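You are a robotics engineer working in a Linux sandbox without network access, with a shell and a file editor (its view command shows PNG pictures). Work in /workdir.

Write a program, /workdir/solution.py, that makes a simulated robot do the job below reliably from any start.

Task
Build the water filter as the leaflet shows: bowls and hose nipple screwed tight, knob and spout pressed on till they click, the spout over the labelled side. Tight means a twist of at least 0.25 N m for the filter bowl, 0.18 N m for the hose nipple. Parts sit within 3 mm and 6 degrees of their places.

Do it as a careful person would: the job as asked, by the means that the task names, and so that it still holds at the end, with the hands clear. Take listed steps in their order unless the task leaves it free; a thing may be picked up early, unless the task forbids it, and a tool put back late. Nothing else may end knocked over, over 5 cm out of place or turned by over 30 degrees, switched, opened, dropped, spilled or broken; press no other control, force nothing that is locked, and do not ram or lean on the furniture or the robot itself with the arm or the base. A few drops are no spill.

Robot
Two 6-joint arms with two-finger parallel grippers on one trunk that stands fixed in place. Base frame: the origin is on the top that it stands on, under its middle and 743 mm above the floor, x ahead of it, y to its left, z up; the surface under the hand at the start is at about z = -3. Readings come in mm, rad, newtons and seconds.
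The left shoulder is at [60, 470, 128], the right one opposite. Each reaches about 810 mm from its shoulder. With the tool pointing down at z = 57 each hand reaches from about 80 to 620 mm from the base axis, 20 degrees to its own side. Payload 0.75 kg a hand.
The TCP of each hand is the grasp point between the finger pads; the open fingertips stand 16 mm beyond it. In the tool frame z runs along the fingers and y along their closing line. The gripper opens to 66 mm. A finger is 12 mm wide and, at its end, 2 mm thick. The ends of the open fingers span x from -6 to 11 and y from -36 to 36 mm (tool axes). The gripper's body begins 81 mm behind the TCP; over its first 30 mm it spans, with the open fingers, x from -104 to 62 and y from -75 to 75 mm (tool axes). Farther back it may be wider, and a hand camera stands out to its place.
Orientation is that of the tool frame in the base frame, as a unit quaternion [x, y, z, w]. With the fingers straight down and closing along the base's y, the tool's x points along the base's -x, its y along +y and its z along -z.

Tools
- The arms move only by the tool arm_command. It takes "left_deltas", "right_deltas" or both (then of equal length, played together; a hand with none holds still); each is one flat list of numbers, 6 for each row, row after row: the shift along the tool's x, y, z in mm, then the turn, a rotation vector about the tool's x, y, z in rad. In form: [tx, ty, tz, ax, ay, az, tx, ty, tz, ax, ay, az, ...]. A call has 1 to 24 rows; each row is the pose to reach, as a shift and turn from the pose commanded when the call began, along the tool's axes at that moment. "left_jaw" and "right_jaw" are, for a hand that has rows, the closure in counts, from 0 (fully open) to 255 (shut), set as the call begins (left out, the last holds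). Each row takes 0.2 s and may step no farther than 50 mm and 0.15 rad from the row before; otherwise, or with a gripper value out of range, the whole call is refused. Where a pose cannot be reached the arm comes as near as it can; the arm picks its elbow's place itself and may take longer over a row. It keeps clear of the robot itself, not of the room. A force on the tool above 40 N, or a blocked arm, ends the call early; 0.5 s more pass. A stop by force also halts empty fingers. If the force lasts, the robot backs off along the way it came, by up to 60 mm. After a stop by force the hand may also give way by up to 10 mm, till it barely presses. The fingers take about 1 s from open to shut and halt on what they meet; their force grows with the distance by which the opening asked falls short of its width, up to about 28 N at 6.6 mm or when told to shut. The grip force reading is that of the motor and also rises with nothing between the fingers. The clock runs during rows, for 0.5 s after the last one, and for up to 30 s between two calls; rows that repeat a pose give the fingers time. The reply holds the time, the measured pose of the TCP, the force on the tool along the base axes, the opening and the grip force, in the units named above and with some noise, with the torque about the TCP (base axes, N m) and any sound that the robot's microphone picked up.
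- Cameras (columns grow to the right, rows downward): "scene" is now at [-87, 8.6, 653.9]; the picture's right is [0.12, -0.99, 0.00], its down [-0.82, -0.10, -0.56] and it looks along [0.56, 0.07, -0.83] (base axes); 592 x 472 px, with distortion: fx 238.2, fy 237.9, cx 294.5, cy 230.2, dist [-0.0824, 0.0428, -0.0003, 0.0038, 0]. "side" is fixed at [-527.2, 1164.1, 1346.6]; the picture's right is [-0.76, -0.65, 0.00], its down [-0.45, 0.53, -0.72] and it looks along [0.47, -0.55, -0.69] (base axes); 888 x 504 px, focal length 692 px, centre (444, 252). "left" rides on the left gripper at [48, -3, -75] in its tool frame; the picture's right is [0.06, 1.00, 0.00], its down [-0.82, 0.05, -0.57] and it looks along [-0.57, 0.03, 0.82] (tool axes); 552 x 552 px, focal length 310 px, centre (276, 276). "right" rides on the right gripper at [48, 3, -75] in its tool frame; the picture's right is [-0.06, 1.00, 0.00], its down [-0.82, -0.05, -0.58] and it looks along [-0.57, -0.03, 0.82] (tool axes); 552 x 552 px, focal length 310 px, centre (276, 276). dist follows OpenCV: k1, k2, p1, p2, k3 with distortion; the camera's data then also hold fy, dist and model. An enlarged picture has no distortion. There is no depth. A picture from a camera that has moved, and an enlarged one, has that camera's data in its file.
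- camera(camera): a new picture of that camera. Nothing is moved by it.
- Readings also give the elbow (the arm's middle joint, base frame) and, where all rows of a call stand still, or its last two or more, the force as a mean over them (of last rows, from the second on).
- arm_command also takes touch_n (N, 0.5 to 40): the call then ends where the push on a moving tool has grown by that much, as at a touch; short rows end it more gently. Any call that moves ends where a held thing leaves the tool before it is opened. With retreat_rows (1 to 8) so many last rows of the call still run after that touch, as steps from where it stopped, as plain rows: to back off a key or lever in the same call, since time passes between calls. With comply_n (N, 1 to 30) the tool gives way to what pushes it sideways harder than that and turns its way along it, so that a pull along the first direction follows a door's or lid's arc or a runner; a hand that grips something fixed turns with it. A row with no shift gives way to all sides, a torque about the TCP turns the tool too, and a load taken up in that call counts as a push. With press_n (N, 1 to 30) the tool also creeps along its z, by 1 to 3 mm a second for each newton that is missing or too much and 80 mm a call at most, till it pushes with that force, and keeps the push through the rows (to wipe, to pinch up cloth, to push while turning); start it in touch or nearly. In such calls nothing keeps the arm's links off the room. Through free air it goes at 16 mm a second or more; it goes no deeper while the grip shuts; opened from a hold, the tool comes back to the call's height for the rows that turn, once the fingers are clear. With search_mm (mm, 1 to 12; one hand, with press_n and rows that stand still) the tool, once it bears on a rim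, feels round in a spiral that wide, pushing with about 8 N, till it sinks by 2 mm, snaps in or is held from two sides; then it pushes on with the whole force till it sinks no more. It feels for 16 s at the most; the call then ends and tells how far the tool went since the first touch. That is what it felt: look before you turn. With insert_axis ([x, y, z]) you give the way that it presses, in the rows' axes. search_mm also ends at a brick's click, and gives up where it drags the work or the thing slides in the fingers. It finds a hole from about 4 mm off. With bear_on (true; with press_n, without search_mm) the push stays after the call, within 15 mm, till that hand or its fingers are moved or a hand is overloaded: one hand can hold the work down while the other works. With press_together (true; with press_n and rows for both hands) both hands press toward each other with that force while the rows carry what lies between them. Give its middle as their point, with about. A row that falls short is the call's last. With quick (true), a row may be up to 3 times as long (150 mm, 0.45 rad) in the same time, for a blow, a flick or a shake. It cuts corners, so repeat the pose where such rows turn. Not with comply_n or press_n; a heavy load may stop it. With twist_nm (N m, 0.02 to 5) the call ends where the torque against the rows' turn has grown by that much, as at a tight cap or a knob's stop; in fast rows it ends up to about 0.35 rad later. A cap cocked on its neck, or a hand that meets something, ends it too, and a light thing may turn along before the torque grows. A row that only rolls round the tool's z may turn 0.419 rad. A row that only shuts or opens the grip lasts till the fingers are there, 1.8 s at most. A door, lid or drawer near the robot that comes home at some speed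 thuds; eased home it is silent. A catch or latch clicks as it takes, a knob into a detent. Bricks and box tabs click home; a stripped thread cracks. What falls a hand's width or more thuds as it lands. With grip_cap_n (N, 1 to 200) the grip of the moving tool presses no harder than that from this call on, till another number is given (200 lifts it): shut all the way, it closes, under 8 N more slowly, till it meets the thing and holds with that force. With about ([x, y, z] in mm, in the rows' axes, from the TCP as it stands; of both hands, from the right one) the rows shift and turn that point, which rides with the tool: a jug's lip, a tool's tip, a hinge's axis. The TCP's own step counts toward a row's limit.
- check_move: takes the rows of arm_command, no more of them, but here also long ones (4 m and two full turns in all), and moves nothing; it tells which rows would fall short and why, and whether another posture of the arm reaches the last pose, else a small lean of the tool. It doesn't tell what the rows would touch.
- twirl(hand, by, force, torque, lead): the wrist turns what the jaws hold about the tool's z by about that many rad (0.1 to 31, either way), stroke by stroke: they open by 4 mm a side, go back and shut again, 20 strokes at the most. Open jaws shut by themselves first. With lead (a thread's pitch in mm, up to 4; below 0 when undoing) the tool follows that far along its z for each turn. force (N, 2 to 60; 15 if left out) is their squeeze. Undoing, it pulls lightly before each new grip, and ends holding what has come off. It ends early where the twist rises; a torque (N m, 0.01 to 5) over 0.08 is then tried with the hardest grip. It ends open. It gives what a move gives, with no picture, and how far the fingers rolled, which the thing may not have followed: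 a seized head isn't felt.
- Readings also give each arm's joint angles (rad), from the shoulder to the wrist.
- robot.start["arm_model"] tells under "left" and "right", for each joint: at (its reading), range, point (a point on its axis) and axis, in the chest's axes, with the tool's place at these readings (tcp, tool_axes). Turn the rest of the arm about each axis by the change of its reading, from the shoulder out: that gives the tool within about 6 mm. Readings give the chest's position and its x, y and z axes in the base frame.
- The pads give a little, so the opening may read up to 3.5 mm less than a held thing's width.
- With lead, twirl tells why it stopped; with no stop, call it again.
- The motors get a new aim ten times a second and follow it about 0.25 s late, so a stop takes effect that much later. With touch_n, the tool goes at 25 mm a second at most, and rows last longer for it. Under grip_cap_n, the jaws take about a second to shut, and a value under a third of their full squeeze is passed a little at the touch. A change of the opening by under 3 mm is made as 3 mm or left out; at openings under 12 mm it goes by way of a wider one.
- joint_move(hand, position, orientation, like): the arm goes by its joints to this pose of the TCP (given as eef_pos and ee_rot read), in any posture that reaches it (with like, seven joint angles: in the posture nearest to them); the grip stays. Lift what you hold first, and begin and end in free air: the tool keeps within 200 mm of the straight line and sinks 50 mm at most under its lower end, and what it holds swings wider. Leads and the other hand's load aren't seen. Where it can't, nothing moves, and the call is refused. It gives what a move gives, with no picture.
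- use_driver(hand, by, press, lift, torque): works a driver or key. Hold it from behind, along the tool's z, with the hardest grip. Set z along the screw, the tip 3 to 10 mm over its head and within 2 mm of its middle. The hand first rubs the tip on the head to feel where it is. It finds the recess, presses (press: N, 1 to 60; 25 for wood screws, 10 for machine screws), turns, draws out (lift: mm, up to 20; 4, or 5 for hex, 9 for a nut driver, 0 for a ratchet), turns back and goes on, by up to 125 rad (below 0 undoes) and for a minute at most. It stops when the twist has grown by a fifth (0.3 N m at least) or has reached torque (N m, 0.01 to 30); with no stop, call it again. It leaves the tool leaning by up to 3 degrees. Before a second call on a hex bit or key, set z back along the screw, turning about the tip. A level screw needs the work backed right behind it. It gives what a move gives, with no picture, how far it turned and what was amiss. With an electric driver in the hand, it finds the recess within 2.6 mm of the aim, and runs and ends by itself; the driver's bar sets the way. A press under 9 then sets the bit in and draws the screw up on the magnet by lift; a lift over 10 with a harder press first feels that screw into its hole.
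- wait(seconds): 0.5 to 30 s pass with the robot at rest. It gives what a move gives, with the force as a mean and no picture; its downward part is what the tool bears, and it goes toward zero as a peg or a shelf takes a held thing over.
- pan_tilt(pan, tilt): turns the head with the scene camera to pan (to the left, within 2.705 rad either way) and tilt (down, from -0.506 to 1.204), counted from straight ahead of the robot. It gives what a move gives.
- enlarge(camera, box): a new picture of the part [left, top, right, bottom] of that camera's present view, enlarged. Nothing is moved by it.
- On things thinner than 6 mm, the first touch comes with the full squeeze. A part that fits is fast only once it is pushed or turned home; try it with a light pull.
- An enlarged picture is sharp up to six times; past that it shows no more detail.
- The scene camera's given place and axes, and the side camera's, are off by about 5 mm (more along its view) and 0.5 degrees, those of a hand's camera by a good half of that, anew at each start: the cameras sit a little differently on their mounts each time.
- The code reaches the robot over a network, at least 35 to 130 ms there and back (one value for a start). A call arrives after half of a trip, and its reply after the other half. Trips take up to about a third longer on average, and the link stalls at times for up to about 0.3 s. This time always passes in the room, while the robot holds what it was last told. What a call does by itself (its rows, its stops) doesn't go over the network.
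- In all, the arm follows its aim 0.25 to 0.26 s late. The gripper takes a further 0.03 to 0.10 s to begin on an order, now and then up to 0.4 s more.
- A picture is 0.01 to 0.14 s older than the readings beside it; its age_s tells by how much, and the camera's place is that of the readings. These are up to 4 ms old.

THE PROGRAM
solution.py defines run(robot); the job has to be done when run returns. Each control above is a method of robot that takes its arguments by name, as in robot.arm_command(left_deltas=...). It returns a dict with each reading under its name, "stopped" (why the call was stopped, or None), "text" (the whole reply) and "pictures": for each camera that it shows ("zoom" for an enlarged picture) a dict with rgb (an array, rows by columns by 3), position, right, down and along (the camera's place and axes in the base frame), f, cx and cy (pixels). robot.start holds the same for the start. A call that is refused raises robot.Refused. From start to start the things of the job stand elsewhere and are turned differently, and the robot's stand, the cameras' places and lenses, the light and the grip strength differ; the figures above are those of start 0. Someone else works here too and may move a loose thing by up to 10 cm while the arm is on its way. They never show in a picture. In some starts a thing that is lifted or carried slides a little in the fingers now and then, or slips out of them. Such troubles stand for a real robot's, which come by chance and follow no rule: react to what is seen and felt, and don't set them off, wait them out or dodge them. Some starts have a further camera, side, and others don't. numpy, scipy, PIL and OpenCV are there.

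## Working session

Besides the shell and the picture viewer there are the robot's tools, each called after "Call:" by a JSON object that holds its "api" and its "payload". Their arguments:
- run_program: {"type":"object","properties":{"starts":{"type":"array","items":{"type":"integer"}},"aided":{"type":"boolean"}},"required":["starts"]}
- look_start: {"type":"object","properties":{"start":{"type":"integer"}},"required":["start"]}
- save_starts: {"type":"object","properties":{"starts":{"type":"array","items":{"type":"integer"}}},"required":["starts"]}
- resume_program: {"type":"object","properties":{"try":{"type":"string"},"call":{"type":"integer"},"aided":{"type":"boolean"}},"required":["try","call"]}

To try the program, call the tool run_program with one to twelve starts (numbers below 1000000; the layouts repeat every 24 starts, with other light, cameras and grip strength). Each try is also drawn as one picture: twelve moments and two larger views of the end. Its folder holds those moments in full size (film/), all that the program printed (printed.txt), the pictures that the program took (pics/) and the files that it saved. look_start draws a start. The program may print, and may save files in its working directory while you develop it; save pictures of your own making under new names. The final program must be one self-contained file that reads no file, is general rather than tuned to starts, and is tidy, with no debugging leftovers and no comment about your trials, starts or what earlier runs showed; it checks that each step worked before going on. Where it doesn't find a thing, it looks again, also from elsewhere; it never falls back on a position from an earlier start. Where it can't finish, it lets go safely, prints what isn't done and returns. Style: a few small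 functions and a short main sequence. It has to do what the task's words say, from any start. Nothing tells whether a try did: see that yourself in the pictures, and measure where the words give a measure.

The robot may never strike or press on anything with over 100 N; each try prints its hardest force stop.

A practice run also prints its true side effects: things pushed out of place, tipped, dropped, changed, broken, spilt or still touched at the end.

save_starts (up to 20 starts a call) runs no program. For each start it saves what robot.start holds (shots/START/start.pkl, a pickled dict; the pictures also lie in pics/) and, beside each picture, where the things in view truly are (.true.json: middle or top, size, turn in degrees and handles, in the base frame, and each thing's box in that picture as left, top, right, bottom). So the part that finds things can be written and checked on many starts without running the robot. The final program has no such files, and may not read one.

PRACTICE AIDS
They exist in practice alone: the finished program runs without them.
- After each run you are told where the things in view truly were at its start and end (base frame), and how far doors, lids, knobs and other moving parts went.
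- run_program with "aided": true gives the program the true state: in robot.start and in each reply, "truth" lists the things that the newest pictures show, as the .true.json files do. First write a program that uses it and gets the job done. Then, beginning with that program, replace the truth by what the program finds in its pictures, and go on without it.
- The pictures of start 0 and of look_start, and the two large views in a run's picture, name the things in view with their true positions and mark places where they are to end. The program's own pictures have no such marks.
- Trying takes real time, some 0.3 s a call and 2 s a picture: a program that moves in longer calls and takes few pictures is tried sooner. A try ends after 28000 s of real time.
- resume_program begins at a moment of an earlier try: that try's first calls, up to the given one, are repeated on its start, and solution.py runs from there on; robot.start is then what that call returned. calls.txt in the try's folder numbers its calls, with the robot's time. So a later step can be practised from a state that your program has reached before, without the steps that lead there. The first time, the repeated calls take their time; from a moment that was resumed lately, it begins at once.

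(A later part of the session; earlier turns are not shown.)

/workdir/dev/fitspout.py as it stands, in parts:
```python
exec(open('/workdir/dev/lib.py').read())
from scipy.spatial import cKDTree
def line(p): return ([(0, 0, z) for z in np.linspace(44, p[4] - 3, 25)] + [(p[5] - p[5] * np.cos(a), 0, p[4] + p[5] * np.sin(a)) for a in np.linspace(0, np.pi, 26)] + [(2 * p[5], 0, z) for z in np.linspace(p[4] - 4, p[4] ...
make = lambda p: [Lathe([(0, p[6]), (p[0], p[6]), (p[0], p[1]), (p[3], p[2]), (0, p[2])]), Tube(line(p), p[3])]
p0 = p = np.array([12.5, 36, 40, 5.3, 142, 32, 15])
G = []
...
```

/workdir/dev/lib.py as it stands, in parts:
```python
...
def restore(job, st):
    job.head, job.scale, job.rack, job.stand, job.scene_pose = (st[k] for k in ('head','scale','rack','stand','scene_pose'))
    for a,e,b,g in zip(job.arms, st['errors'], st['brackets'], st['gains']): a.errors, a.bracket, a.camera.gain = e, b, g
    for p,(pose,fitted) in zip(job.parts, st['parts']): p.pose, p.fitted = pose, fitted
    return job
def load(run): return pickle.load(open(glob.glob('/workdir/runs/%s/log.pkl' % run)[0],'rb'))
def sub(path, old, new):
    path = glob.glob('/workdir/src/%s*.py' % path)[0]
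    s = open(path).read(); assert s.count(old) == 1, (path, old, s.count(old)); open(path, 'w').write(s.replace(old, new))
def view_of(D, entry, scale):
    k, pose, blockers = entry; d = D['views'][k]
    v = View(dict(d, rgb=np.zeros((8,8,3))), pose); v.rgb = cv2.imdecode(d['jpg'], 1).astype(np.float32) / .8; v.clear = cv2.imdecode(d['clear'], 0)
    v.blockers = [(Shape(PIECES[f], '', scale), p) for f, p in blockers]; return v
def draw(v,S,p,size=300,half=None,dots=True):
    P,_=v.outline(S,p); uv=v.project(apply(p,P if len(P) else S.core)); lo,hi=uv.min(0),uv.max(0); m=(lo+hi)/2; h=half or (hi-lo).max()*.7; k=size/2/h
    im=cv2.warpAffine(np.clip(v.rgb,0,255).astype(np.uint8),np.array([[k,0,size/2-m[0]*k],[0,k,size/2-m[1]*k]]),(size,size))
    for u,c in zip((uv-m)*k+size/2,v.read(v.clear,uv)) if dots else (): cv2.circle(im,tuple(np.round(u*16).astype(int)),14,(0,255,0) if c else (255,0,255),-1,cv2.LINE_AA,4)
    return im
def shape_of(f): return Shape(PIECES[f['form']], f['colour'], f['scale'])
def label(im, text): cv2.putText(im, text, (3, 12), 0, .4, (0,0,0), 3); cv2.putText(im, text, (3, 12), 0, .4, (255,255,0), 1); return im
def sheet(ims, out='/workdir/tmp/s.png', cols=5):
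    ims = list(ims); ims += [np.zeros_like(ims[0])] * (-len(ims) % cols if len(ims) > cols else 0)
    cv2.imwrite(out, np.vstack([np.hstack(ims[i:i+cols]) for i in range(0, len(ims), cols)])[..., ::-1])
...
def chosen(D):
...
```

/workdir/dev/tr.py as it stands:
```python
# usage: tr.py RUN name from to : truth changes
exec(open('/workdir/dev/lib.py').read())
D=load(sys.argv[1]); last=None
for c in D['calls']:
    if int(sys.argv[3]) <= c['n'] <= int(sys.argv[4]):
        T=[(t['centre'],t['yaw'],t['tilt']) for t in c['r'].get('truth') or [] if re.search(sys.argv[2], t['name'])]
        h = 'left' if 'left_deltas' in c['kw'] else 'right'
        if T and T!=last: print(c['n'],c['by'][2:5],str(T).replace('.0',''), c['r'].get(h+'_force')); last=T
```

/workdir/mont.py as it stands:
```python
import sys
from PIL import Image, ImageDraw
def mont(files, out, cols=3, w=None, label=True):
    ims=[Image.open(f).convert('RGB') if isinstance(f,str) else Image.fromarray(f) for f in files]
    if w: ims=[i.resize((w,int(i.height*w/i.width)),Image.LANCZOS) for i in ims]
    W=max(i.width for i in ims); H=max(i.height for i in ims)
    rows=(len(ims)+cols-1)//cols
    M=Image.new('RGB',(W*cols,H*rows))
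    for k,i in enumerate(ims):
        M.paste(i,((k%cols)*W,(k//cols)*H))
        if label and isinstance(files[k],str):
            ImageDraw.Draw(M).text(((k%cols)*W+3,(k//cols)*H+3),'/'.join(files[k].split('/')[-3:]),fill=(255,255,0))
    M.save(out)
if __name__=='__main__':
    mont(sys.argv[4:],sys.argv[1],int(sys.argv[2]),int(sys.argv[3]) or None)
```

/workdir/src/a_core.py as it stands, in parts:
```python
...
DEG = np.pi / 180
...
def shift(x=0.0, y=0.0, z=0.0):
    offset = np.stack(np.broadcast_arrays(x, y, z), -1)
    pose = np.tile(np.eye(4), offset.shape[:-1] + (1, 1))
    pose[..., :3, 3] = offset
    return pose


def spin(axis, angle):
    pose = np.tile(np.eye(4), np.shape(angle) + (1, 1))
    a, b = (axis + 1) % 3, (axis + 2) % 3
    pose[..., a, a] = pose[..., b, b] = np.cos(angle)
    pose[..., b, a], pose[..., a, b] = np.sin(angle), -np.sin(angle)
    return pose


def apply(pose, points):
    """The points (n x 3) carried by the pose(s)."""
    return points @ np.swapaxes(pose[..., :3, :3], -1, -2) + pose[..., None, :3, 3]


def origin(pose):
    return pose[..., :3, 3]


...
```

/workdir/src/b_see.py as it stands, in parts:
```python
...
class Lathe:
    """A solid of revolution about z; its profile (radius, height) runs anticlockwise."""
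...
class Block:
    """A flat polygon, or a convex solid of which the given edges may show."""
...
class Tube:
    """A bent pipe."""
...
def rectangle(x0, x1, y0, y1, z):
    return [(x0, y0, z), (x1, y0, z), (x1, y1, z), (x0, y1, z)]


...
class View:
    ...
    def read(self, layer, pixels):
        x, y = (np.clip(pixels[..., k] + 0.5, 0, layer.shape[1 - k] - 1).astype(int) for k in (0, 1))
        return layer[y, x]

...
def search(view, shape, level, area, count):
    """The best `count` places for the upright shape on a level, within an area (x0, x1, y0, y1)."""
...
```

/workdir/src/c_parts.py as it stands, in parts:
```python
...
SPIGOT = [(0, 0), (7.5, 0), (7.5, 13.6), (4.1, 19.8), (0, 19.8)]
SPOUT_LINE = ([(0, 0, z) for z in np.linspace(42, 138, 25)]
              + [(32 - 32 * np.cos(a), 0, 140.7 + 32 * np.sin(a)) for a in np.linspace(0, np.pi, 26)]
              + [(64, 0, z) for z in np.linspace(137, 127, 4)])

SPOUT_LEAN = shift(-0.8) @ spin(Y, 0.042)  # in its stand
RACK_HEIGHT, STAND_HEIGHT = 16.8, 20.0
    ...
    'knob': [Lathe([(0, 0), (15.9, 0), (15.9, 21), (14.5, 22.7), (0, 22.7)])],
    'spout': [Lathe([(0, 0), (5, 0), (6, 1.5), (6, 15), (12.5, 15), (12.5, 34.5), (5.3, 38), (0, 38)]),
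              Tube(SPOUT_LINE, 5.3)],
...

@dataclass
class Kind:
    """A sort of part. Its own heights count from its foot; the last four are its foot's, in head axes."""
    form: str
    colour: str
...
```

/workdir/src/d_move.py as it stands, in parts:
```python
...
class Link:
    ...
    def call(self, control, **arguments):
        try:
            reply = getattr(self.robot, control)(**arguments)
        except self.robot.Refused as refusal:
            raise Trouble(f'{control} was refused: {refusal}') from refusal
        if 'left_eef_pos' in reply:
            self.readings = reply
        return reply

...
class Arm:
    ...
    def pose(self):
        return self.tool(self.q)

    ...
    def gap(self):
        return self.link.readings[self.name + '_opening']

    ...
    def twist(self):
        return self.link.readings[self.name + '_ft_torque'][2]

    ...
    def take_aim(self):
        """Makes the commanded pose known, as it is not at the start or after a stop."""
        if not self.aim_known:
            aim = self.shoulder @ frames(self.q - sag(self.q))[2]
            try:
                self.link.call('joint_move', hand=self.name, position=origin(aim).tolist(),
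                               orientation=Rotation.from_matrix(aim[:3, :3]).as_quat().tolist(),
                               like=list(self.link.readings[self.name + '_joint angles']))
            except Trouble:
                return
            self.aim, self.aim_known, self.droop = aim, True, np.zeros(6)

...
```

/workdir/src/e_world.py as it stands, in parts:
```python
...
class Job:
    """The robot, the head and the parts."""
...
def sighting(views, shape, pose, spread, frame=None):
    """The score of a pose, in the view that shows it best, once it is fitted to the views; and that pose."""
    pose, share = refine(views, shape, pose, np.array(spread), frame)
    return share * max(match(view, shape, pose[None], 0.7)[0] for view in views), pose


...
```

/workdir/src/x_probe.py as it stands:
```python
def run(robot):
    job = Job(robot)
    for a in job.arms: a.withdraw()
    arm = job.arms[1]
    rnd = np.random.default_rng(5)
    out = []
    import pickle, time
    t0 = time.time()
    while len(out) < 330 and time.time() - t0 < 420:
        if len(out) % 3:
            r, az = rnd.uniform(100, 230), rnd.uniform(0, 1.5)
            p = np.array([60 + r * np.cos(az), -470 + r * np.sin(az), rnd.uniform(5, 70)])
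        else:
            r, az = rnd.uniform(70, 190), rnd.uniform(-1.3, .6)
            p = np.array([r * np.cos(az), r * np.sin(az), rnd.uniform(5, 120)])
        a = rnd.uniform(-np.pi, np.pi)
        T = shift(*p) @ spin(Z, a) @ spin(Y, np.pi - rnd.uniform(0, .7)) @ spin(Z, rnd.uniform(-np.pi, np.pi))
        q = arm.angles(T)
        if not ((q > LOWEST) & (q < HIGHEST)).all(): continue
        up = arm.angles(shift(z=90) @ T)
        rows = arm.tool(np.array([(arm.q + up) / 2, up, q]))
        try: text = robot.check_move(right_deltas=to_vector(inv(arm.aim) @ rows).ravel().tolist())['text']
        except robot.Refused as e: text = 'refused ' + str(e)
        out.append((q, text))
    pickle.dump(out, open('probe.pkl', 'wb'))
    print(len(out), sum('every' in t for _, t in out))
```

View /workdir/tmp/s.png

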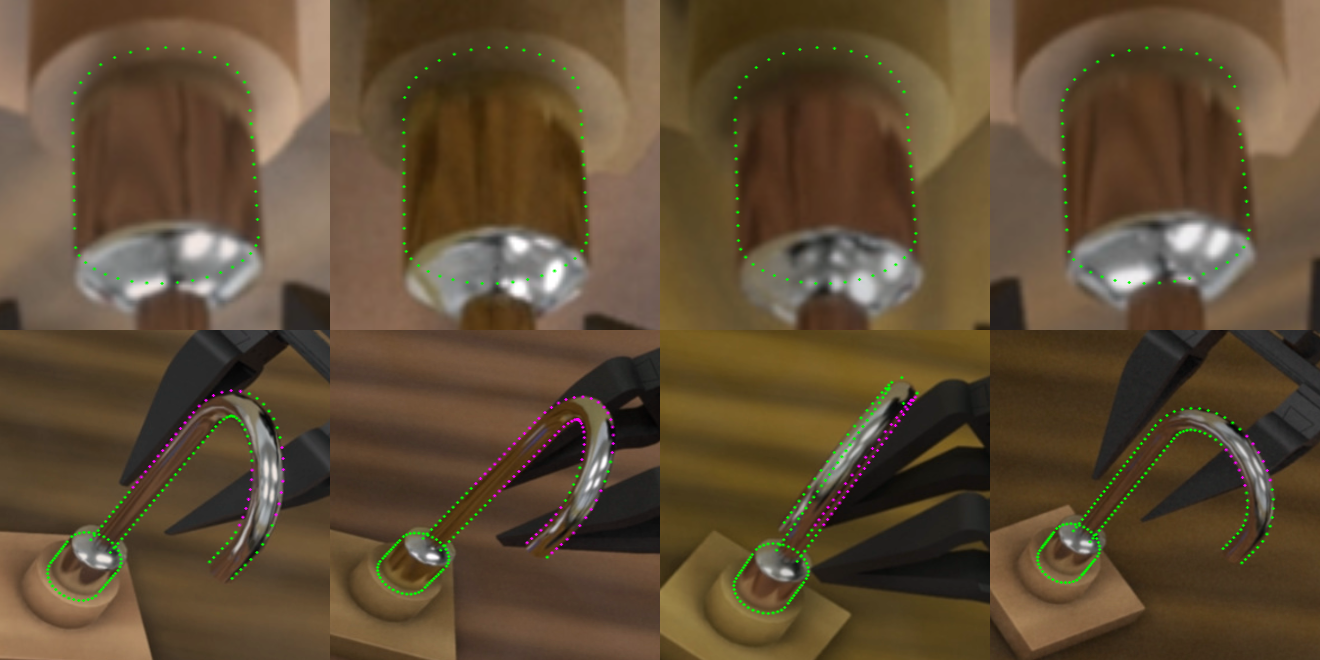

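```bash
cd /workdir && python3 - <<'EOF'
s=open('dev/fitspout.py').read()
s=s.replace("make = lambda p: [Lathe([(0, p[6]), (p[0], p[6]), (p[0], p[1]), (p[3], p[2]), (0, p[2])]), Tube(line(p), p[3])]",
"make = lambda p: [Lathe([(0, p[9]), (p[7], p[9]), (p[7], p[8]), (p[0], p[8]), (p[0], p[1]), (p[0] - 2, p[1] + .8), (p[3], p[2]), (0, p[2])]), Tube(line(p), p[3])]")
s=s.replace("[12.5, 36, 40, 5.3, 142, 32, 15]","[12.7, 39, 44, 5, 141.6, 32, 17, 19.5, 14.5, -7]").replace("linspace(44,","linspace(50,")
open('dev/fitspout.py','w').write(s)
EOF
python3 dev/fitspout.py 019_start0 019_start25 019_start27 019_start29 019_start34 | tail -12
```

```text
5 10 [ 12.54  40.13  43.29   4.85 141.06  32.1   17.    19.15  16.04  -6.66] score [0.45 0.42 0.34 0.31 0.39 0.37 0.35 0.42 0.44 0.4 ]
6 10 [ 12.55  40.11  43.27   4.86 140.97  32.18  17.    19.14  16.08  -6.7 ] score [0.46 0.43 0.35 0.32 0.4  0.37 0.35 0.44 0.45 0.41]
[ 3.22 -2.11  0.13 -0.26 -0.91 -0.  ]
[ 3.52 -2.43  0.11 -0.75 -1.27 -1.59]
[-0.31  0.15  0.    0.49 -0.41  0.56]
[-0.12  0.21  0.    0.95 -0.29  1.74]
[ 0.65 -0.12  0.04 -0.22 -0.97 -0.74]
[ 0.37 -0.09  0.04  0.12 -0.67  0.82]
[ 0.58 -1.39  0.01  0.85 -0.14  2.48]
[ 0.89 -2.62  0.   -1.07 -0.79 -3.48]
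[ 0.1   0.21 -0.01  0.48 -0.66  0.32]
[-0.12  0.48  0.01  1.   -0.42  1.68]
```

View /workdir/tmp/s.png

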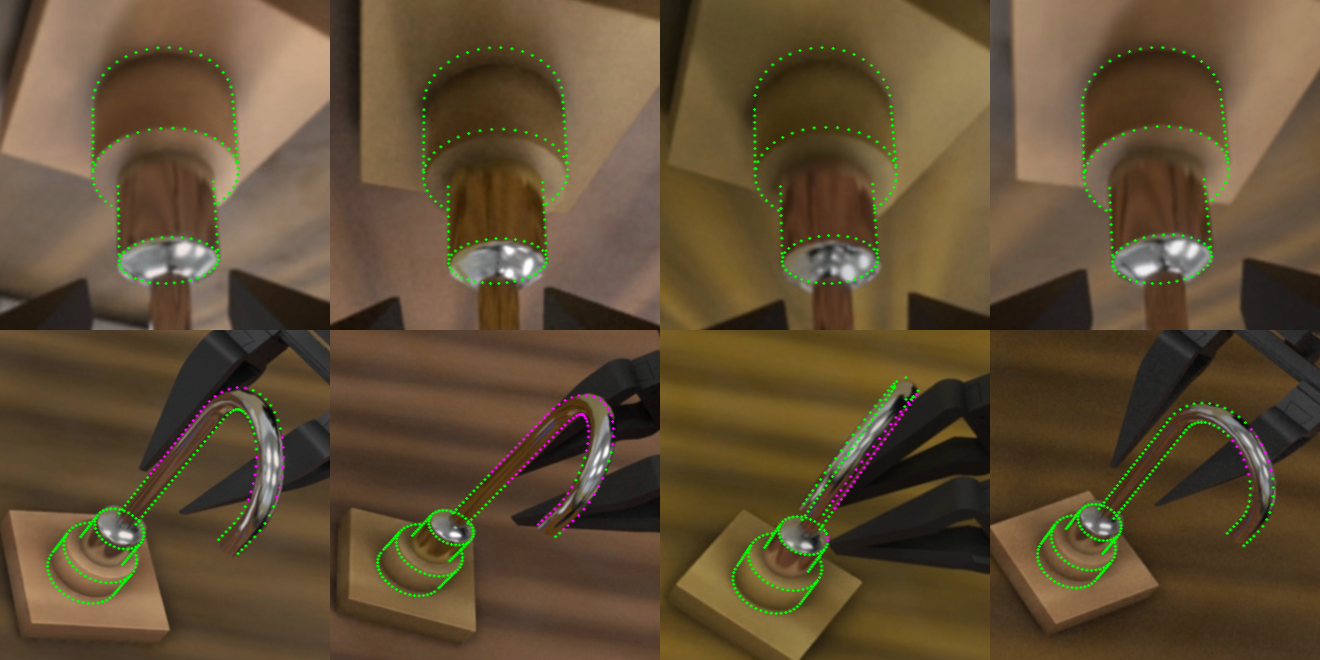

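```bash
cd /workdir && cat > /tmp/e.py <<'EOF'
exec(open('/workdir/dev/lib.py').read())
sub('c_', "np.linspace(42, 138, 25)", "np.linspace(48, 138, 25)")
sub('c_', "140.7 + 32", "141 + 32")
sub('c_', "SPOUT_LINE = (", "SPOUT_COLLAR = [(12.6, 16), (12.6, 40), (10.6, 40.8), (4.9, 43.7)]\nSTAND_BOSS = [(0, -6), (19.2, -6), (19.2, 16)]\nSPOUT_LINE = (")
sub('c_', "shift(-0.8) @ spin(Y, 0.042)", "shift(-0.5) @ spin(Y, 0.03)")
s = open('/workdir/src/c_parts.py').read()
a, b = s.index("    'spout': [Lathe("), s.index("}\n\n\n@dataclass")
s = s[:a] + """    'spout': [Lathe([(0, 0), (5, 0), (6, 1.5), (6, 16), *SPOUT_COLLAR, (0, 43.7)]), Tube(SPOUT_LINE, 4.9)],
    'post': [Lathe([*STAND_BOSS, *SPOUT_COLLAR, (4.9, 100), (0, 100)])],
    'stand': [Lathe([*STAND_BOSS, *SPOUT_COLLAR, (0, 43.7)]), Block(rectangle(-37.5, 37.5, -37.5, 37.5, -6), spacing=3),
              Tube(apply(SPOUT_LEAN, np.array(SPOUT_LINE)), 4.9)],
""" + s[b:]
open('/workdir/src/c_parts.py', 'w').write(s)
EOF
python3 /tmp/e.py; cat > dev/shows.py <<'EOF'
# usage: shows.py RUNPREFIX start:n start:n ... [size=330]
exec(open('/workdir/dev/lib.py').read())
ims = []; size = int(os.environ.get('SIZE', 264)); cache = {}
for item in sys.argv[2:]:
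    st, n = item.split(':'); n = int(n); D = cache.get(st) or cache.setdefault(st, load(sys.argv[1] + '_start' + st))
    f = max((f for f in D['fits'] if f['n'] == n), key=lambda f: (f.get('chosen', 0), f.get('score', 0)))
    for e in f['views']: ims.append(label(draw(view_of(D, e, f['scale']), shape_of(f), f['pose'], size), '%s %.2f sh %.2f' % (item, f.get('score', 0), f['share'])))
sheet(ims, cols=1320 // size)
EOF
python3 dev/shows.py 019 25:428 25:541 26:495 27:735 28:673 28:696 28:846 31:200 34:760 34:783 0:816
```

```text
(no output)
```

View /workdir/tmp/s.png

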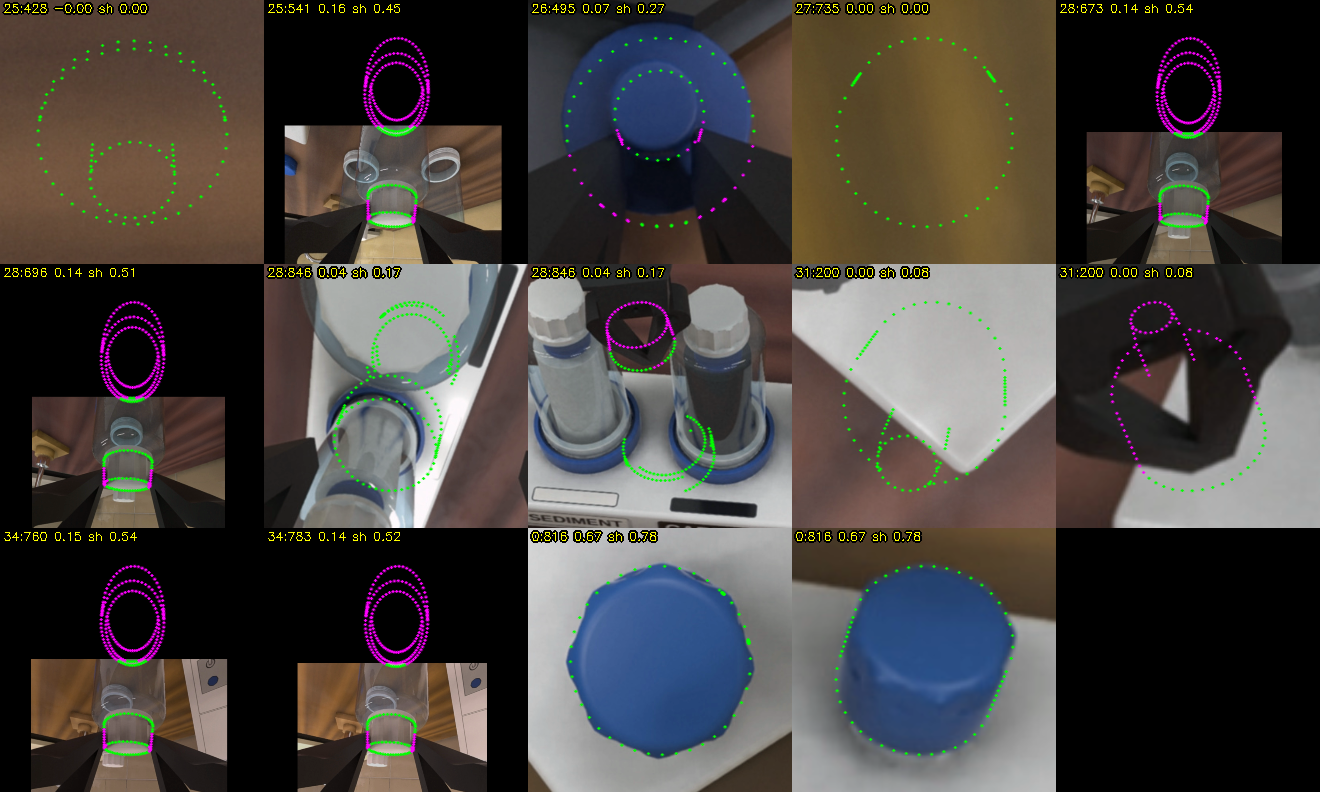

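```bash
cd /workdir && ./lg 019_start31 "head |rolled|TROUBLE|lowered" 130 | sed -n 1,22p | grep -v " see "; echo; ./lg 019_start28 "\] head |rolled|TROUBLE|lowered|NEWS" 130 | tail -12; echo; ./lg 019_start26 . 130 | grep -A9 -E "^\[47[0-9].* take"; python3 dev/tr.py 019_start31 "nipple" 100 200 | tail -8
```

```text
[66 148s] head line_up score 0.84 0.84 [-0.02 -0.02 0.01]
[73 156s] lowered [1. 0.6 -0.1] F [2.9, -1.3, 9.1]
[78 160s] head inspect score 0.85 0.85 [-0.04 -0.02 0.04]
[93 176s] head line_up score 0.85 0.85 [-0.05 -0.02 0.04]
[98 182s] lowered [0.2 0.8 0.7] F [-5.5, 5.2, 8.4]
[103 186s] head inspect score 0.88 0.88 [-0.13 -0.03 0.05]
[117 211s] rolled 5.69 z 42.7 F [2.8, -2.4, 2.6] M [-0.11, 0.04, 0.07] 28.4
[123 222s] rolled 5.67 z 42.0 F [3.0, -1.6, 1.4] M [-0.22, 0.13, 0.13] 28.6
[130 233s] rolled 5.68 z 38.5 F [-0.2, -0.4, 3.9] M [-0.04, -0.18, 0.13] 28.6
[136 244s] rolled 5.67 z 40.6 F [-2.1, 1.0, 0.3] M [-0.06, 0.02, -0.06] 0.0
[143 256s] rolled 0.60 z 31.9 F [1.3, -0.1, 1.3] M [-0.04, -0.03, 0.11] 0.0
[150 265s] rolled 5.70 z 35.9 F [2.0, -0.8, 1.8] M [0.05, 0.07, 0.03] 0.0

[781 965s] rolled 0.60 z 147.4 F [-0.9, 2.0, 0.3] M [0.07, -0.02, 0.11] 0.0
[788 975s] rolled 5.68 z 146.2 F [1.4, -1.0, 3.0] M [0.07, 0.1, 0.08] 0.0
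[797 989s] rolled 5.68 z 144.6 F [1.7, -2.8, 3.6] M [0.06, 0.06, 0.08] 0.0
[803 1001s] rolled 5.68 z 146.6 F [3.2, -4.3, 2.7] M [0.05, 0.02, 0.06] 0.0
[810 1014s] rolled 5.68 z 146.3 F [-0.2, 0.8, 1.0] M [0.05, 0.09, 0.05] 0.0
[817 1027s] rolled 5.68 z 145.8 F [-0.4, -0.7, 1.0] M [-0.09, 0.02, 0.08] 0.0
[823 1038s] rolled 5.68 z 148.8 F [1.3, -1.0, 3.0] M [0.05, 0.11, 0.1] 0.0
[831 1052s] rolled 5.69 z 145.5 F [1.8, -2.9, 3.8] M [0.09, 0.05, 0.1] 0.0
[840 1066s] rolled 5.69 z 144.7 F [-4.6, 5.5, -3.1] M [0.05, -0.05, 0.08] 0.0
[844 1073s] head inspect score -0.01 0.03 [-5.54 6.88 1.94]
[846 1073s] TROUBLE the bowl is not where it should be ['examine', 'inspect', 'screw', 'fasten', 'fit', 'run']
[856 1080s] TROUBLE gave up ['fit', 'run', '<module>', '_run_code', '_run_module_as_main']

117 ['screw', 'fasten', 'fit'] [([298, 290, 66], -97, 0)] [2.8, -2.4, 2.6]
119 ['screw', 'fasten', 'fit'] [([298, 290, 66], -53, 0)] [-1.6, -0.1, 1.7]
123 ['screw', 'fasten', 'fit'] [([298, 290, 64], -18, 0)] [3.0, -1.6, 1.4]
124 ['screw', 'fasten', 'fit'] [([298, 290, 64], -19, 0)] [0.6, 0.1, 2.0]
130 ['screw', 'fasten', 'fit'] [([298, 290, 62], 16, 0)] [-0.2, -0.4, 3.9]
136 ['screw', 'fasten', 'fit'] [([282, 291, 61], 148, 0)] [-2.1, 1.0, 0.3]
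139 ['screw', 'fasten', 'fit'] [([334, 269, 61], 142, 0)] [-3.7, 2.4, 0.5]
159 ['screw', 'fasten', 'fit'] [([335, 269, 61], 142, 0)] [1.0, -1.7, 0.3]
```

```bash
cd /workdir && cat > dev/calls.py <<'EOF'
# usage: calls.py RUN from to [truth regex]
exec(open('/workdir/dev/lib.py').read())
np.set_printoptions(precision=1)
D=load(sys.argv[1]); h='left'
for c in D['calls']:
    h = 'left' if 'left_deltas' in c['kw'] else 'right' if 'right_deltas' in c['kw'] else c['kw'].get('hand', h)
    if int(sys.argv[2]) <= c['n'] <= int(sys.argv[3]) and h+'_force' in c['r']:
        r = c['r']; T=[(t['centre'],t['yaw'],t['tilt']) for t in r.get('truth') or [] if len(sys.argv) > 4 and re.search(sys.argv[4], t['name'])]
        if len(T) > 1: T = [min(T, key=lambda t: norm(np.array(t[0]) - r[h+'_eef_pos']))]
        print(re.sub(r'\.0\b|[\'\[\],]', '', '%d %s %s | F %s | Mz %s w %s q6 %.2f | %s %s' % (c['n'], c['by'][1:3], r[h+'_eef_pos'], r[h+'_force'], r[h+'_ft_torque'][2], r[h+'_opening'], r[h+'_joint angles'][6], T, (r.get('stopped') or '')[11:70] + ' '.join(l for l in r['text'].splitlines() if l.startswith('heard')))))
EOF
python3 dev/calls.py 019_start31 131 141 nipple; ./lg 019_start28 "rolled|STEP 1[123]" 110 | sed -n '1,27p' | sed -e 's/F \[.*\] M/M/'; ./lg 019_start26 . 150 | tail -12 | head -8
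```

```text
131 grip screw 293.4 291.4 63.2 | F 1 -0.7 2.7 | Mz 0.1 w 39.6 q6 -2.85 | (298 290 62 16 0) 
132 roll screw 291.5 292.5 62.3 | F 0.9 0 1.1 | Mz -0.05 w 39.6 q6 2.82 | (298 290 62 16 0) 
133 follow nudge 295.7 289.7 66.4 | F 0.4 0.3 -3.7 | Mz -0.05 w 39.6 q6 2.84 | (298 290 62 16 0) 
134 grip screw 295.8 289 67 | F -2.8 1.8 -0.3 | Mz -0.03 w 28.4 q6 2.85 | (298 290 62 16 0) 
135 push screw 295.9 289.1 67 | F -1 -0.1 8.1 | Mz 0 w 28.4 q6 2.85 | (298 290 62 16 0) 
136 roll screw 301.6 290.6 66.2 | F -2.1 1 0.3 | Mz -0.06 w 0 q6 -2.82 | (282 291 61 148 0) row 14 (left hand): the held thing left the tool; the comma
137 grip screw 301.5 291.6 66.3 | F -1.5 0.8 -1.2 | Mz -0.12 w 40 q6 -2.82 | (282 291 61 148 0) 
138 screw fasten 302 291.3 66.3 | F 2.5 -1.3 -1 | Mz -0.01 w 40 q6 -2.82 | (282 291 61 148 0) 
139 roll screw 300.3 291.5 67.9 | F -3.7 2.4 0.5 | Mz 0.01 w 40 q6 2.83 | (334 269 61 142 0) 
140 follow nudge 294.9 289.1 63.7 | F 0.6 -0.5 3.2 | Mz 0.07 w 40 q6 2.85 | (334 269 61 142 0) 
141 grip screw 293.7 289.3 63.1 | F 0.5 1.8 1.1 | Mz -0.07 w 0 q6 2.85 | (334 269 61 142 0) 
[119 206s] rolled 5.69 z 43.0 M [-0.09, 0.14, 0.16] 30.3
[125 216s] rolled 5.69 z 39.7 M [-0.24, 0.02, 0.13] 30.7
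[131 226s] rolled 5.68 z 38.5 M [-0.29, 0.15, 0.14] 30.7
[138 237s] rolled 5.36 z 37.1 M [0.2, 0.01, -0.23] 27.4
[145 248s] rolled 0.59 z 39.5 M [0.05, 0.33, 0.18] 30.3
[153 255s] rolled 0.35 z 36.1 M [-0.03, -0.1, -0.34] 31.1
[160 263s] rolled 0.58 z 37.3 M [-0.01, 0.26, 0.19] 30.3
[167 269s] rolled 0.46 z 37.1 M [-0.06, 0.19, -0.22] 26.3
[174 277s] rolled 0.58 z 38.0 M [0.15, -0.13, 0.32] 28.9
[181 285s] rolled 0.59 z 38.3 M [-0.01, -0.22, 0.09] 25.5
[189 292s] rolled 0.39 z 37.1 M [0.02, 0.2, -0.3] 27.0
[197 300s] rolled 0.58 z 37.6 M [0.2, 0.04, 0.15] 24.8
[222 338s] rolled 0.39 z 42.8 M [-0.05, -0.09, -0.32] 31.1
[229 345s] rolled 0.60 z 41.6 M [0.12, 0.13, 0.21] 30.3
[240 354s] rolled 0.38 z 42.4 M [-0.05, 0.08, -0.5] 28.1
[246 362s] rolled 0.58 z 41.2 M [0.01, -0.08, 0.37] 28.9
[253 370s] rolled 0.59 z 45.0 M [-0.15, -0.45, -0.11] 21.8
[259 375s] rolled 0.36 z 43.9 M [-0.05, 0.27, -0.6] 25.5
[266 383s] rolled 0.59 z 44.2 M [-0.17, -0.64, 0.19] 21.5
[273 389s] rolled 0.17 z 42.1 M [0.0, 0.27, -0.48] 26.6
[281 397s] rolled 0.58 z 42.5 M [-0.08, -0.03, 0.33] 25.9
[290 407s] rolled 0.57 z 42.3 M [-0.06, -0.47, 0.56] 24.8
[576 702s] === STEP 11 bowl
[629 770s] rolled 5.69 z 156.3 M [-0.17, -0.14, 0.12] 40.0
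[635 780s] rolled 5.69 z 155.3 M [-0.15, 0.11, 0.11] 39.2
[645 792s] rolled 1.91 z 154.2 M [-0.01, -0.05, -0.55] 40.0
[654 803s] rolled 0.59 z 152.6 M [-0.04, -0.13, 0.51] 40.0
[485 611s] see inspect plug r score 0.70 0.70 moved [1.2 0.5 -0.4] tilt [0.3 0.1] head [1.3 0.1 94.4] gap 40.2
[485 611s] === STEP 10 plug
[485 611s] take plug right [115. -353.1 -4.2] tilt -0.60
[487 617s] see grasp plug r score 0.67 0.68 moved [-0.1 -0.6 -0.4] tilt [-0. -0.] head [-173.6 -294.7 -39.8] gap 40.2
[489 619s] see grasp plug r score 0.68 0.66 moved [0.2 0.2 0. ] tilt [-0. -0.] head [-173.4 -294.5 -39.8] gap 30.1
[489 619s] settle grasp 0 [-0.3 -0.7 -0.1]
[493 623s] settle grasp 3 [0. -0.1 -0.8]
[495 624s] TROUBLE the plug is not where it should be ['examine', 'grasp', 'move', 'bring', 'fit', 'run']
```

```bash
cd /workdir && python3 dev/calls.py 019_start26 488 497 plug; echo; python3 dev/calls.py 019_start27 384 392 plug; echo; python3 dev/calls.py 019_start34 344 352 plug; echo; python3 dev/calls.py 019_start29 313 319 "plug|cartr"; ./lg 019_start29 . 120 | grep -A3 "held thing left" | tail -3; echo;  python3 dev/calls.py 019_start0 735 743 "bowl"; SIZE=330 python3 dev/shows.py 019 26:487 26:489; cp tmp/s.png tmp/s1.png; python3 - <<'EOF'
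exec(open('/workdir/dev/lib.py').read())
D=load('019_start26'); ims=[cv2.resize(cv2.imdecode(v['jpg'],1),(330,330)) for v in D['views'] if v['n'] in (487,489,495,501)]
sheet([np.clip(i*1.6,0,255).astype(np.uint8) for i in ims],cols=4)
EOF
```

```text
488 follow glide 124.9 -329.5 32.9 | F 3.4 4.3 -1.8 | Mz 0.06 w 30.1 q6 0.08 | (119 -352 4 -120 0) 
490 follow glide 120 -338.9 16.8 | F 1.2 1.1 2.7 | Mz -0.05 w 30.1 q6 0.08 | (119 -352 4 -120 0) 
491 follow nudge 120.8 -337.5 18.8 | F 3 2.8 -3.4 | Mz -0.06 w 30.1 q6 0.08 | (119 -352 4 -120 0) 
492 follow nudge 119.6 -338.9 15.3 | F -0.4 -2.3 2 | Mz 0.02 w 30.1 q6 0.08 | (119 -352 4 -120 0) 
493 follow nudge 119.8 -338.1 16.5 | F 2.8 1.2 -3.6 | Mz -0.01 w 30.1 q6 0.08 | (119 -352 4 -120 0) 
494 grip grasp 120.6 -337.4 17.4 | F 2.2 2.8 0.7 | Mz 0.05 w 10.1 q6 0.08 | (115 -359 5 -125 3) 
496 grip recover 120.6 -337.4 17.4 | F 1 -0.7 -2.3 | Mz 0.07 w 19.9 q6 0.08 | (114 -359 4 -124 0) 
497 follow travel 259.9 -468.2 320.1 | F -0.6 1.7 -4.4 | Mz -0.13 w 19.9 q6 0.01 | (114 -359 4 -124 0) 

385 follow glide 208.5 -154.7 35.2 | F -4 13.9 1.3 | Mz -0.11 w 30.7 q6 -0.33 | (203 -161 12 -102 0) 
386 follow nudge 207.6 -155.8 35.6 | F -2.9 8.6 0.6 | Mz 0 w 30.7 q6 -0.33 | (203 -161 12 -101 0) 
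387 follow nudge 206.9 -155.5 33.1 | F 2.5 -10.4 0.9 | Mz 0.03 w 30.7 q6 -0.33 | (203 -161 12 -102 0) 
388 follow nudge 205.9 -156.1 35.8 | F -0.1 -1.4 0.1 | Mz 0.05 w 30.7 q6 -0.33 | (202 -161 12 -102 0) 
389 follow nudge 206.1 -156.8 36 | F 2.5 -9 0.4 | Mz 0 w 30.7 q6 -0.33 | (202 -161 12 -102 0) 
390 grip grasp 206.5 -156.4 33.9 | F 2.3 -11.7 -0.4 | Mz -0.01 w 0 q6 -0.33 | (203 -177 12 -95 0) 
391 grip recover 205.9 -156.5 33.4 | F 3.1 -10.1 0 | Mz 0.04 w 9.9 q6 -0.33 | (203 -177 12 -95 0) 
392 follow travel 378.4 75.3 220.1 | F 7.5 -9.3 3 | Mz -0.07 w 9.9 q6 -0.21 | (288 202 144 -44 2) 

344 follow travel 143.7 -51.6 81.5 | F 1 -5.7 2.8 | Mz -0.08 w 39.7 q6 0.12 | (143 -60 7 -104 0) 
346 follow glide 144.5 -56.3 48 | F 0.3 -3 1.8 | Mz -0.03 w 30.8 q6 0.13 | (143 -60 7 -104 0) 
348 follow nudge 144.2 -53.9 46.3 | F -2 12.3 0.3 | Mz 0.04 w 30.8 q6 0.13 | (143 -60 7 -104 0) 
349 follow nudge 145.6 -55.1 46.7 | F -0.2 -1.1 1.1 | Mz -0.01 w 30.8 q6 0.13 | (143 -60 7 -104 0) 
350 follow glide 145.3 -61.2 30.6 | F -0.7 -0.8 1.9 | Mz -0.04 w 30.8 q6 0.13 | (143 -60 7 -104 0) 
351 grip recover 144.8 -59 27.1 | F -1.5 8.6 1.3 | Mz 0.06 w 40.7 q6 0.13 | (143 -60 7 -104 0) 
352 follow travel 311 108.7 205.2 | F 5.4 -9.4 2.4 | Mz 0.12 w 40.7 q6 0.09 | (143 -60 7 -104 0) 

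313 follow nudge 408.5 271.9 95 | F 8.1 -4.1 -0.4 | Mz -0.11 w 58.5 q6 -0.02 | (408 276 45 -70 0) 
314 grip grasp 407.5 272.2 95 | F 7.5 -4.6 -0.5 | Mz 0.03 w 39.1 q6 -0.02 | (408 275 45 -70 1) 
316 follow glide 406.7 272.4 128.7 | F 3.6 -1.3 0.3 | Mz 0.03 w 0 q6 -0.02 | (403 273 45 -73 0) row 5 (left hand): the held thing left the tool; the comman
317 grip recover 406.8 273.2 128.7 | F 1.6 0.2 -0.2 | Mz 0 w 10.1 q6 -0.02 | (403 273 45 -73 0) 
318 go park 406 273.6 128.5 | F -1.9 1.7 -1.8 | Mz -0.05 w 10.1 q6 -0.02 | (403 273 45 -73 0) 
319 follow travel 260.1 468.8 319.5 | F 1.5 -1.1 -1.8 | Mz -0.03 w 10.1 q6 0.00 | (265 249 79 -122 0) 
[327 447s] take clay cartridge left [408. 280.3 -3.5] tilt 0.15
[329 459s] see grasp clay c l score 0.82 0.83 moved [-0.1 -0.4 -0.2] tilt [0.1 0.1] head [153.8 124. -39.5] gap 58.5
[331 461s] see grasp clay c l score 0.79 0.79 moved [-0. -0.1 0. ] tilt [0.1 0.1] head [153.8 124. -39.5] gap 58.5

735 follow nudge 287.6 -6.1 190.6 | F 2.7 -8.2 3.4 | Mz 0.03 w 51 q6 2.85 | (292 3 117 -98 0) 
736 grip screw 288.6 -4.9 188.9 | F 6.8 -14 6.3 | Mz -0.02 w 40.5 q6 2.85 | (292 3 117 -98 0) 
737 push screw 288.5 -4.8 188.8 | F 1.2 0.8 6.5 | Mz -0.02 w 40.5 q6 2.85 | (292 3 117 -98 0) 
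738 roll screw 288.6 -5.1 186.5 | F -2.9 3.2 1.4 | Mz 0.4 w 40.5 q6 -2.83 | (292 3 114 -63 0) 
739 grip screw 291.2 -1.8 185.9 | F -2.7 9 1.7 | Mz 0.08 w 51.5 q6 -2.85 | (292 3 114 -63 0) 
740 roll screw 283.4 -7 187.5 | F 0.8 -8.4 12.3 | Mz -0.14 w 52 q6 2.84 | (292 3 117 -144 0) 
741 follow nudge 289.7 -4.1 194.8 | F 4.3 -8.7 4.2 | Mz -0.02 w 50 q6 2.85 | (292 3 117 -143 0) row 1 (left hand): the held thing left the tool; the comman
742 grip recover 290 -4.6 194.8 | F 3.6 -8.3 4.5 | Mz -0.06 w 60 q6 2.85 | (292 3 117 -143 0) 
743 go park 289.5 -3.6 195.6 | F -4.7 9.7 -4.3 | Mz 0.01 w 60 q6 2.85 | (292 3 117 -143 0) 
```

View /workdir/tmp/s.png

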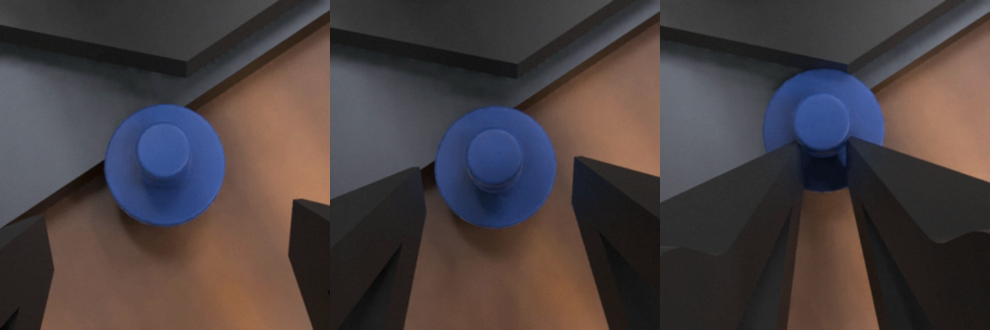

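```bash
cd /workdir && cat > dev/grasps.py <<'EOF'
exec(open('/workdir/dev/lib.py').read())
np.set_printoptions(precision=1)
rows=[]
for path in sorted(glob.glob('/workdir/runs/%s*/log.pkl' % sys.argv[1])):
    D=pickle.load(open(path,'rb')); job=restore(Job(FakeRobot),D['state']); F=chosen(D); C={c['n']:c for c in D['calls']}
    for c in D['calls']:
        if c['by'][1:3] in (['grip','grasp'],['grip','take']):
            h='left' if 'left_deltas' in c['kw'] else 'right'; arm=job.arms[h=='right']; job.link.readings=c['r']
            f=[f for f in F if f['n']<c['n']][-1]; prev=[d for d in D['calls'] if d['n']<c['n'] and d['r'].get('truth')][-1]
            g=lambda c: min([t for t in c['r']['truth'] if f['form'] in t['name']] or [dict(centre=np.zeros(3),tilt=0)], key=lambda t:norm(t['centre']-f['mid']))
            held=inv(arm.pose)@f['pose']; d=arm.pose[:3,:3].T@(np.array(g(c)['centre'])-g(prev)['centre'])
            ax=held[:3,3]+held[:3,2]*(17-held[2,3])/held[2,2]
            rows.append((f['form'],round(np.arctan2(-held[0,2],-held[2,2]),2),path.split('/')[-2][-2:],c['n'],ax[:2],d,g(c)['tilt'],round(c['r'][h+'_opening']/job.scale,1)))
for r in sorted(rows,key=lambda r:r[:2]):
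    if re.search(sys.argv[2], r[0]) or norm(r[5])>3: print(*r)
EOF
python3 dev/grasps.py 019 "plug|sieve"
```

```text
plug -0.59 26 494 [2.  0.4] [7.3 0.  3.7] 3 11.0
plug -0.45 t0 458 [ 0.9 -0. ] [ 0. -1. -0.] 0 12.2
plug -0.16 25 501 [ 1.4 -0.2] [ 0.8 -0.5  0.1] 0 12.2
plug -0.15 34 485 [ 2.5 -0.7] [1.6 1.5 0.2] 0 12.3
plug 0.14 25 445 [4.  1.3] [-0.4 -1.4  0. ] 0 12.2
plug 0.14 29 369 [ 2.9 -0.3] [0. 0. 0.] 0 11.9
plug 0.15 t0 364 [4.2 1.2] [-0. -1. -0.] 0 12.5
plug 0.15 26 411 [ 3.7 -0.2] [ 0.3  1.  -0. ] 0 12.2
plug 0.15 27 359 [ 3.7 -0.7] [0. 0. 0.] 0 12.1
plug 0.15 27 448 [ 5.2 -0. ] [-0.  1. -0.] 0 12.4
plug 0.15 28 479 [4.3 0.2] [-2.   0.   0.3] 0 12.5
plug 0.15 34 375 [ 4.7 -0.2] [-1.7  2.6  0.3] 0 12.4
plug 0.3 26 458 [ 5.2 -0.3] [-0.3  0.  -1. ] 0 12.2
plug 0.3 29 440 [5.4 0.7] [ 0.5 -0.9 -0.1] 0 11.9
plug 0.31 29 404 [ 6.8 -0.5] [-1.  -0.   0.3] 0 11.9
plug 0.45 25 400 [ 4.8 -0.5] [-0.2  1.   0.1] 0 12.2
plug 0.45 27 390 [4.8 0.4] [-14.4   1.    6.9] 0 0.0
plug 0.45 27 415 [6.5 0.5] [ 0.4  2.2 -0.2] 0 12.4
plug 0.45 28 513 [ 5.9 -0.1] [0. 0. 0.] 0 12.5
plug 0.45 28 551 [5.7 1.2] [ 0. -1.  0.] 0 12.1
plug 0.45 34 413 [ 5.8 -1. ] [ 0. -1. -0.] 0 12.3
plug 0.6 t0 398 [ 6.5 -0.1] [0. 0. 0.] 0 12.0
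sieve -0.29 26 57 [ 3.5 -2.1] [ 0.3  2.  -0.9] 1 8.4
sieve -0.15 29 59 [3.  0.3] [0. 0. 0.] 0 7.9
sieve -0.15 31 59 [2.3 0.7] [ 0.7 -0.7  0.1] 1 8.2
sieve -0.01 34 58 [ 2.4 -0.3] [0. 0. 0.] 0 8.1
sieve 0.0 25 56 [4.  1.1] [-0.5 -0.9  0. ] 0 8.1
sieve -0.0 27 58 [3.2 2. ] [-0.1 -2.2  0. ] 0 8.3
sieve 0.15 t0 59 [ 4.2 -1.1] [-0.4  1.4  0.1] 1 8.2
sieve 0.15 28 60 [ 3.4 -1.1] [-0.  1.  0.] 0 8.0
spout 0.74 25 916 [3.9 0.6] [-3.2  1.7  2.6] 3 0.0
spout 0.75 t0 905 [ 4.7 -1. ] [-4.6 -1.6  4.1] 0 0.0
spout 0.75 t0 926 [6.2 1.1] [-6.  -3.6  4.1] 1 0.0
spout 0.76 27 828 [11.3  1.5] [ 3.7 -1.4 -3.3] 1 8.9
spout 0.9 34 1186 [7.9 0.7] [-4.1 -6.4  4.1] 0 0.0
spout 0.91 34 1165 [ 9.4 -0.1] [-9.2  1.6 11. ] 4 0.0
```

```bash
cd /workdir && ./lg 019_start27 . 150 | grep -E "^\[(38[0-9]|39[0-9]|40[0-9]|41[0-6]) " ; ./lg 019_start34 . 150 | grep -E "^\[(34[3-9]|350) "; SIZE=330 python3 dev/shows.py 019 27:383 27:410 27:416 0:459 0:399 2>&1 | tail -1;  python3 - <<'EOF'
exec(open('/workdir/dev/lib.py').read())
for r in '0 25 26 27 28 29 31 34'.split():
    D=load('019_start'+r); print(r, [(a[4]/DEG).round(2) for a in D['state']['arms']])
print(sorted({f['n'] for f in load('019_start27')['fits'] if 378<f['n']<420}))
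EOF
```

```text
[380 521s] see inspect plug l score 0.75 0.76 moved [1. -0.6 0.7] tilt [-0.7 0.5] head [0.6 100.3 95.5] gap 39.7
[380 521s] === STEP 9 plug
[380 521s] take plug left [198. -164.1 -4.1] tilt 0.45
[382 527s] see grasp plug l score 0.78 0.79 moved [-0.7 -1.6 -0.5] tilt [-0. -0.1] head [-69. -275.5 -39.8] gap 39.7
[384 529s] see grasp plug l score 0.79 0.79 moved [-0.2 0.2 -0.1] tilt [-0.1 -0. ] head [-69.2 -275.3 -39.9] gap 30.7
[384 529s] settle grasp 0 [0.5 -0.9 1.1]
[389 534s] settle grasp 4 [-0.8 0.2 0.4]
[390 535s] TROUBLE the plug is not in the hand ['check_grip', 'grasp', 'move', 'bring', 'fit', 'run']
[401 543s] take plug left [197.9 -180.5 -4.1] tilt 0.45
[403 556s] see grasp plug l score 0.76 0.78 moved [-0.3 -1.7 -0.7] tilt [0.2 0. ] head [-67.9 -292.3 -40.1] gap 40.0
[405 558s] see grasp plug l score 0.75 0.75 moved [0.2 0.1 -0.2] tilt [0.1 -0.1] head [-67.6 -292.2 -40.3] gap 31.0
[407 560s] settle grasp 2 [-0.1 -0.9 2.1]
[414 567s] settle grasp 6 [-0.4 -0.4 0.8]
[416 568s] see grasp plug l score 0.49 0.48 moved [0.3 -1.6 0. ] tilt [0.1 -0.1] head [-67.3 -293.8 -40.3] gap 12.1
[343 464s] see inspect clay c l score 0.84 0.84 moved [-0.3 0.2 0. ] tilt [0.2 0.1] head [-0.4 -100.8 -0.7] gap 62.7
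[343 464s] === STEP 8 plug
[343 464s] take plug left [138.8 -59.1 -4.2] tilt 0.15
[345 469s] see grasp plug l score 0.78 0.79 moved [-0.4 -1. -0.1] tilt [0. -0.] head [-153.4 -164.7 -39.4] gap 39.7
[347 471s] see grasp plug l score 0.80 0.80 moved [-0. 0.3 0. ] tilt [0. -0.] head [-153.4 -164.4 -39.4] gap 30.8
[349 473s] settle grasp 2 [0.3 -0.1 1. ]
[350 474s] TROUBLE the fingers do not get round the plug ['grasp', 'move', 'bring', 'fit', 'run', '<module>']
ValueError: max() iterable argument is empty
0 [array([0.39, 0.68, 0.4 , 0.06, 0.02, 0.42]), array([0.34, 0.65, 0.47, 0.22, 0.14, 0.53])]
25 [array([0.33, 0.72, 0.43, 0.09, 0.03, 0.27]), array([0.28, 0.55, 0.52, 0.2 , 0.11, 0.34])]
26 [array([0.36, 0.54, 0.29, 0.13, 0.05, 0.17]), array([0.61, 0.44, 0.46, 0.15, 0.06, 0.42])]
27 [array([0.34, 0.65, 0.39, 0.07, 0.  , 0.15]), array([0.42, 0.54, 0.58, 0.38, 0.33, 0.6 ])]
28 [array([0.36, 0.61, 0.4 , 0.05, 0.09, 0.29]), array([0.5 , 0.46, 0.4 , 0.24, 0.  , 0.47])]
29 [array([0.28, 0.67, 0.49, 0.16, 0.11, 0.31]), array([0.4 , 0.58, 0.45, 0.18, 0.24, 0.35])]
31 [array([0.37, 0.44, 0.45, 0.06, 0.06, 0.28]), array([0.36, 0.58, 0.5 , 0.25, 0.1 , 0.29])]
34 [array([0.43, 0.6 , 0.47, 0.11, 0.06, 0.34]), array([0.43, 0.65, 0.57, 0.16, 0.2 , 0.34])]
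[380, 382, 384, 401, 403, 405, 416]
```

```bash
cd /workdir && cat > dev/freez.py <<'EOF'
exec(open('/workdir/dev/lib.py').read())
for path in sorted(glob.glob('/workdir/runs/%s*/log.pkl' % sys.argv[1])):
    D=pickle.load(open(path,'rb')); job=restore(Job(FakeRobot),D['state']); F=[f for f in chosen(D) if f['what']=='grasp']; out=[]; last=-9
    for f in F:
        if f['form'] in ('plug','sieve','knob','cartridge') and f['score']>.3 and f['n']-last in (2,3) and f['pose'][2,3]<10:
            v=view_of(D,f['views'][0],f['scale']); s,p=sighting([v],shape_of(f),f['pose'],[4,4,4,.001,.001,0])
            q=origin(p); h=[c for c in D['calls'] if c['n']==f['n']][0]['kw']['camera']; r=norm(q[:2]-[60,470 if h=='left' else -470])
            out.append('%s%s r%d %+.1f'%(f['form'][0],h[0].upper(),r,q[2]-job.table))
        last=f['n']
    print(path.split('/')[-2][-2:], ', '.join(out))
EOF
python3 dev/freez.py 019
```

```text
t0 sL r389 +0.5, cL r451 -0.4, cL r417 -0.9, cL r442 -0.3, pL r561 +0.9, pR r372 +0.0, pR r552 -0.7, kR r297 +1.5
25 sL r323 +0.5, cL r473 -0.2, cL r399 -0.8, cL r533 -0.6, pL r638 +0.3, pR r187 -0.2, pR r367 -0.8, kR r302 +1.2, kR r302 +0.5
26 sL r482 +1.1, cL r469 +1.0, cL r409 +0.5, cR r562 -0.2, pR r174 -0.2, pR r383 -0.4, pR r128 +0.3
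27 sL r256 +0.9, cL r370 -0.4, cL r370 -0.2, cL r353 -0.4, cL r353 -0.5, cL r465 -0.1, cL r466 -0.1, pL r549 +0.9, pL r649 +0.4, pL r665 +0.4, pR r350 +0.2, kR r289 +2.3
28 sL r381 +0.9, cL r461 -0.2, cL r433 -0.8, cL r411 -0.1, pL r575 -0.9, pL r625 -0.7, pR r454 -0.4
29 sL r354 -0.7, cL r352 +0.2, cL r353 -0.0, cL r366 -0.4, cL r399 -0.2, cL r396 -0.1, pL r447 -0.5, pL r595 -0.7, pR r367 -1.2, kR r395 +0.6
31 sL r309 +0.9
34 sL r309 +1.0, cL r394 +0.3, cL r394 +0.2, cL r431 -0.4, cL r435 -0.2, pL r534 +1.2, pL r535 +0.9, pR r351 -0.1, pR r418 -0.3, kR r329 +2.1, kR r330 +1.7
```

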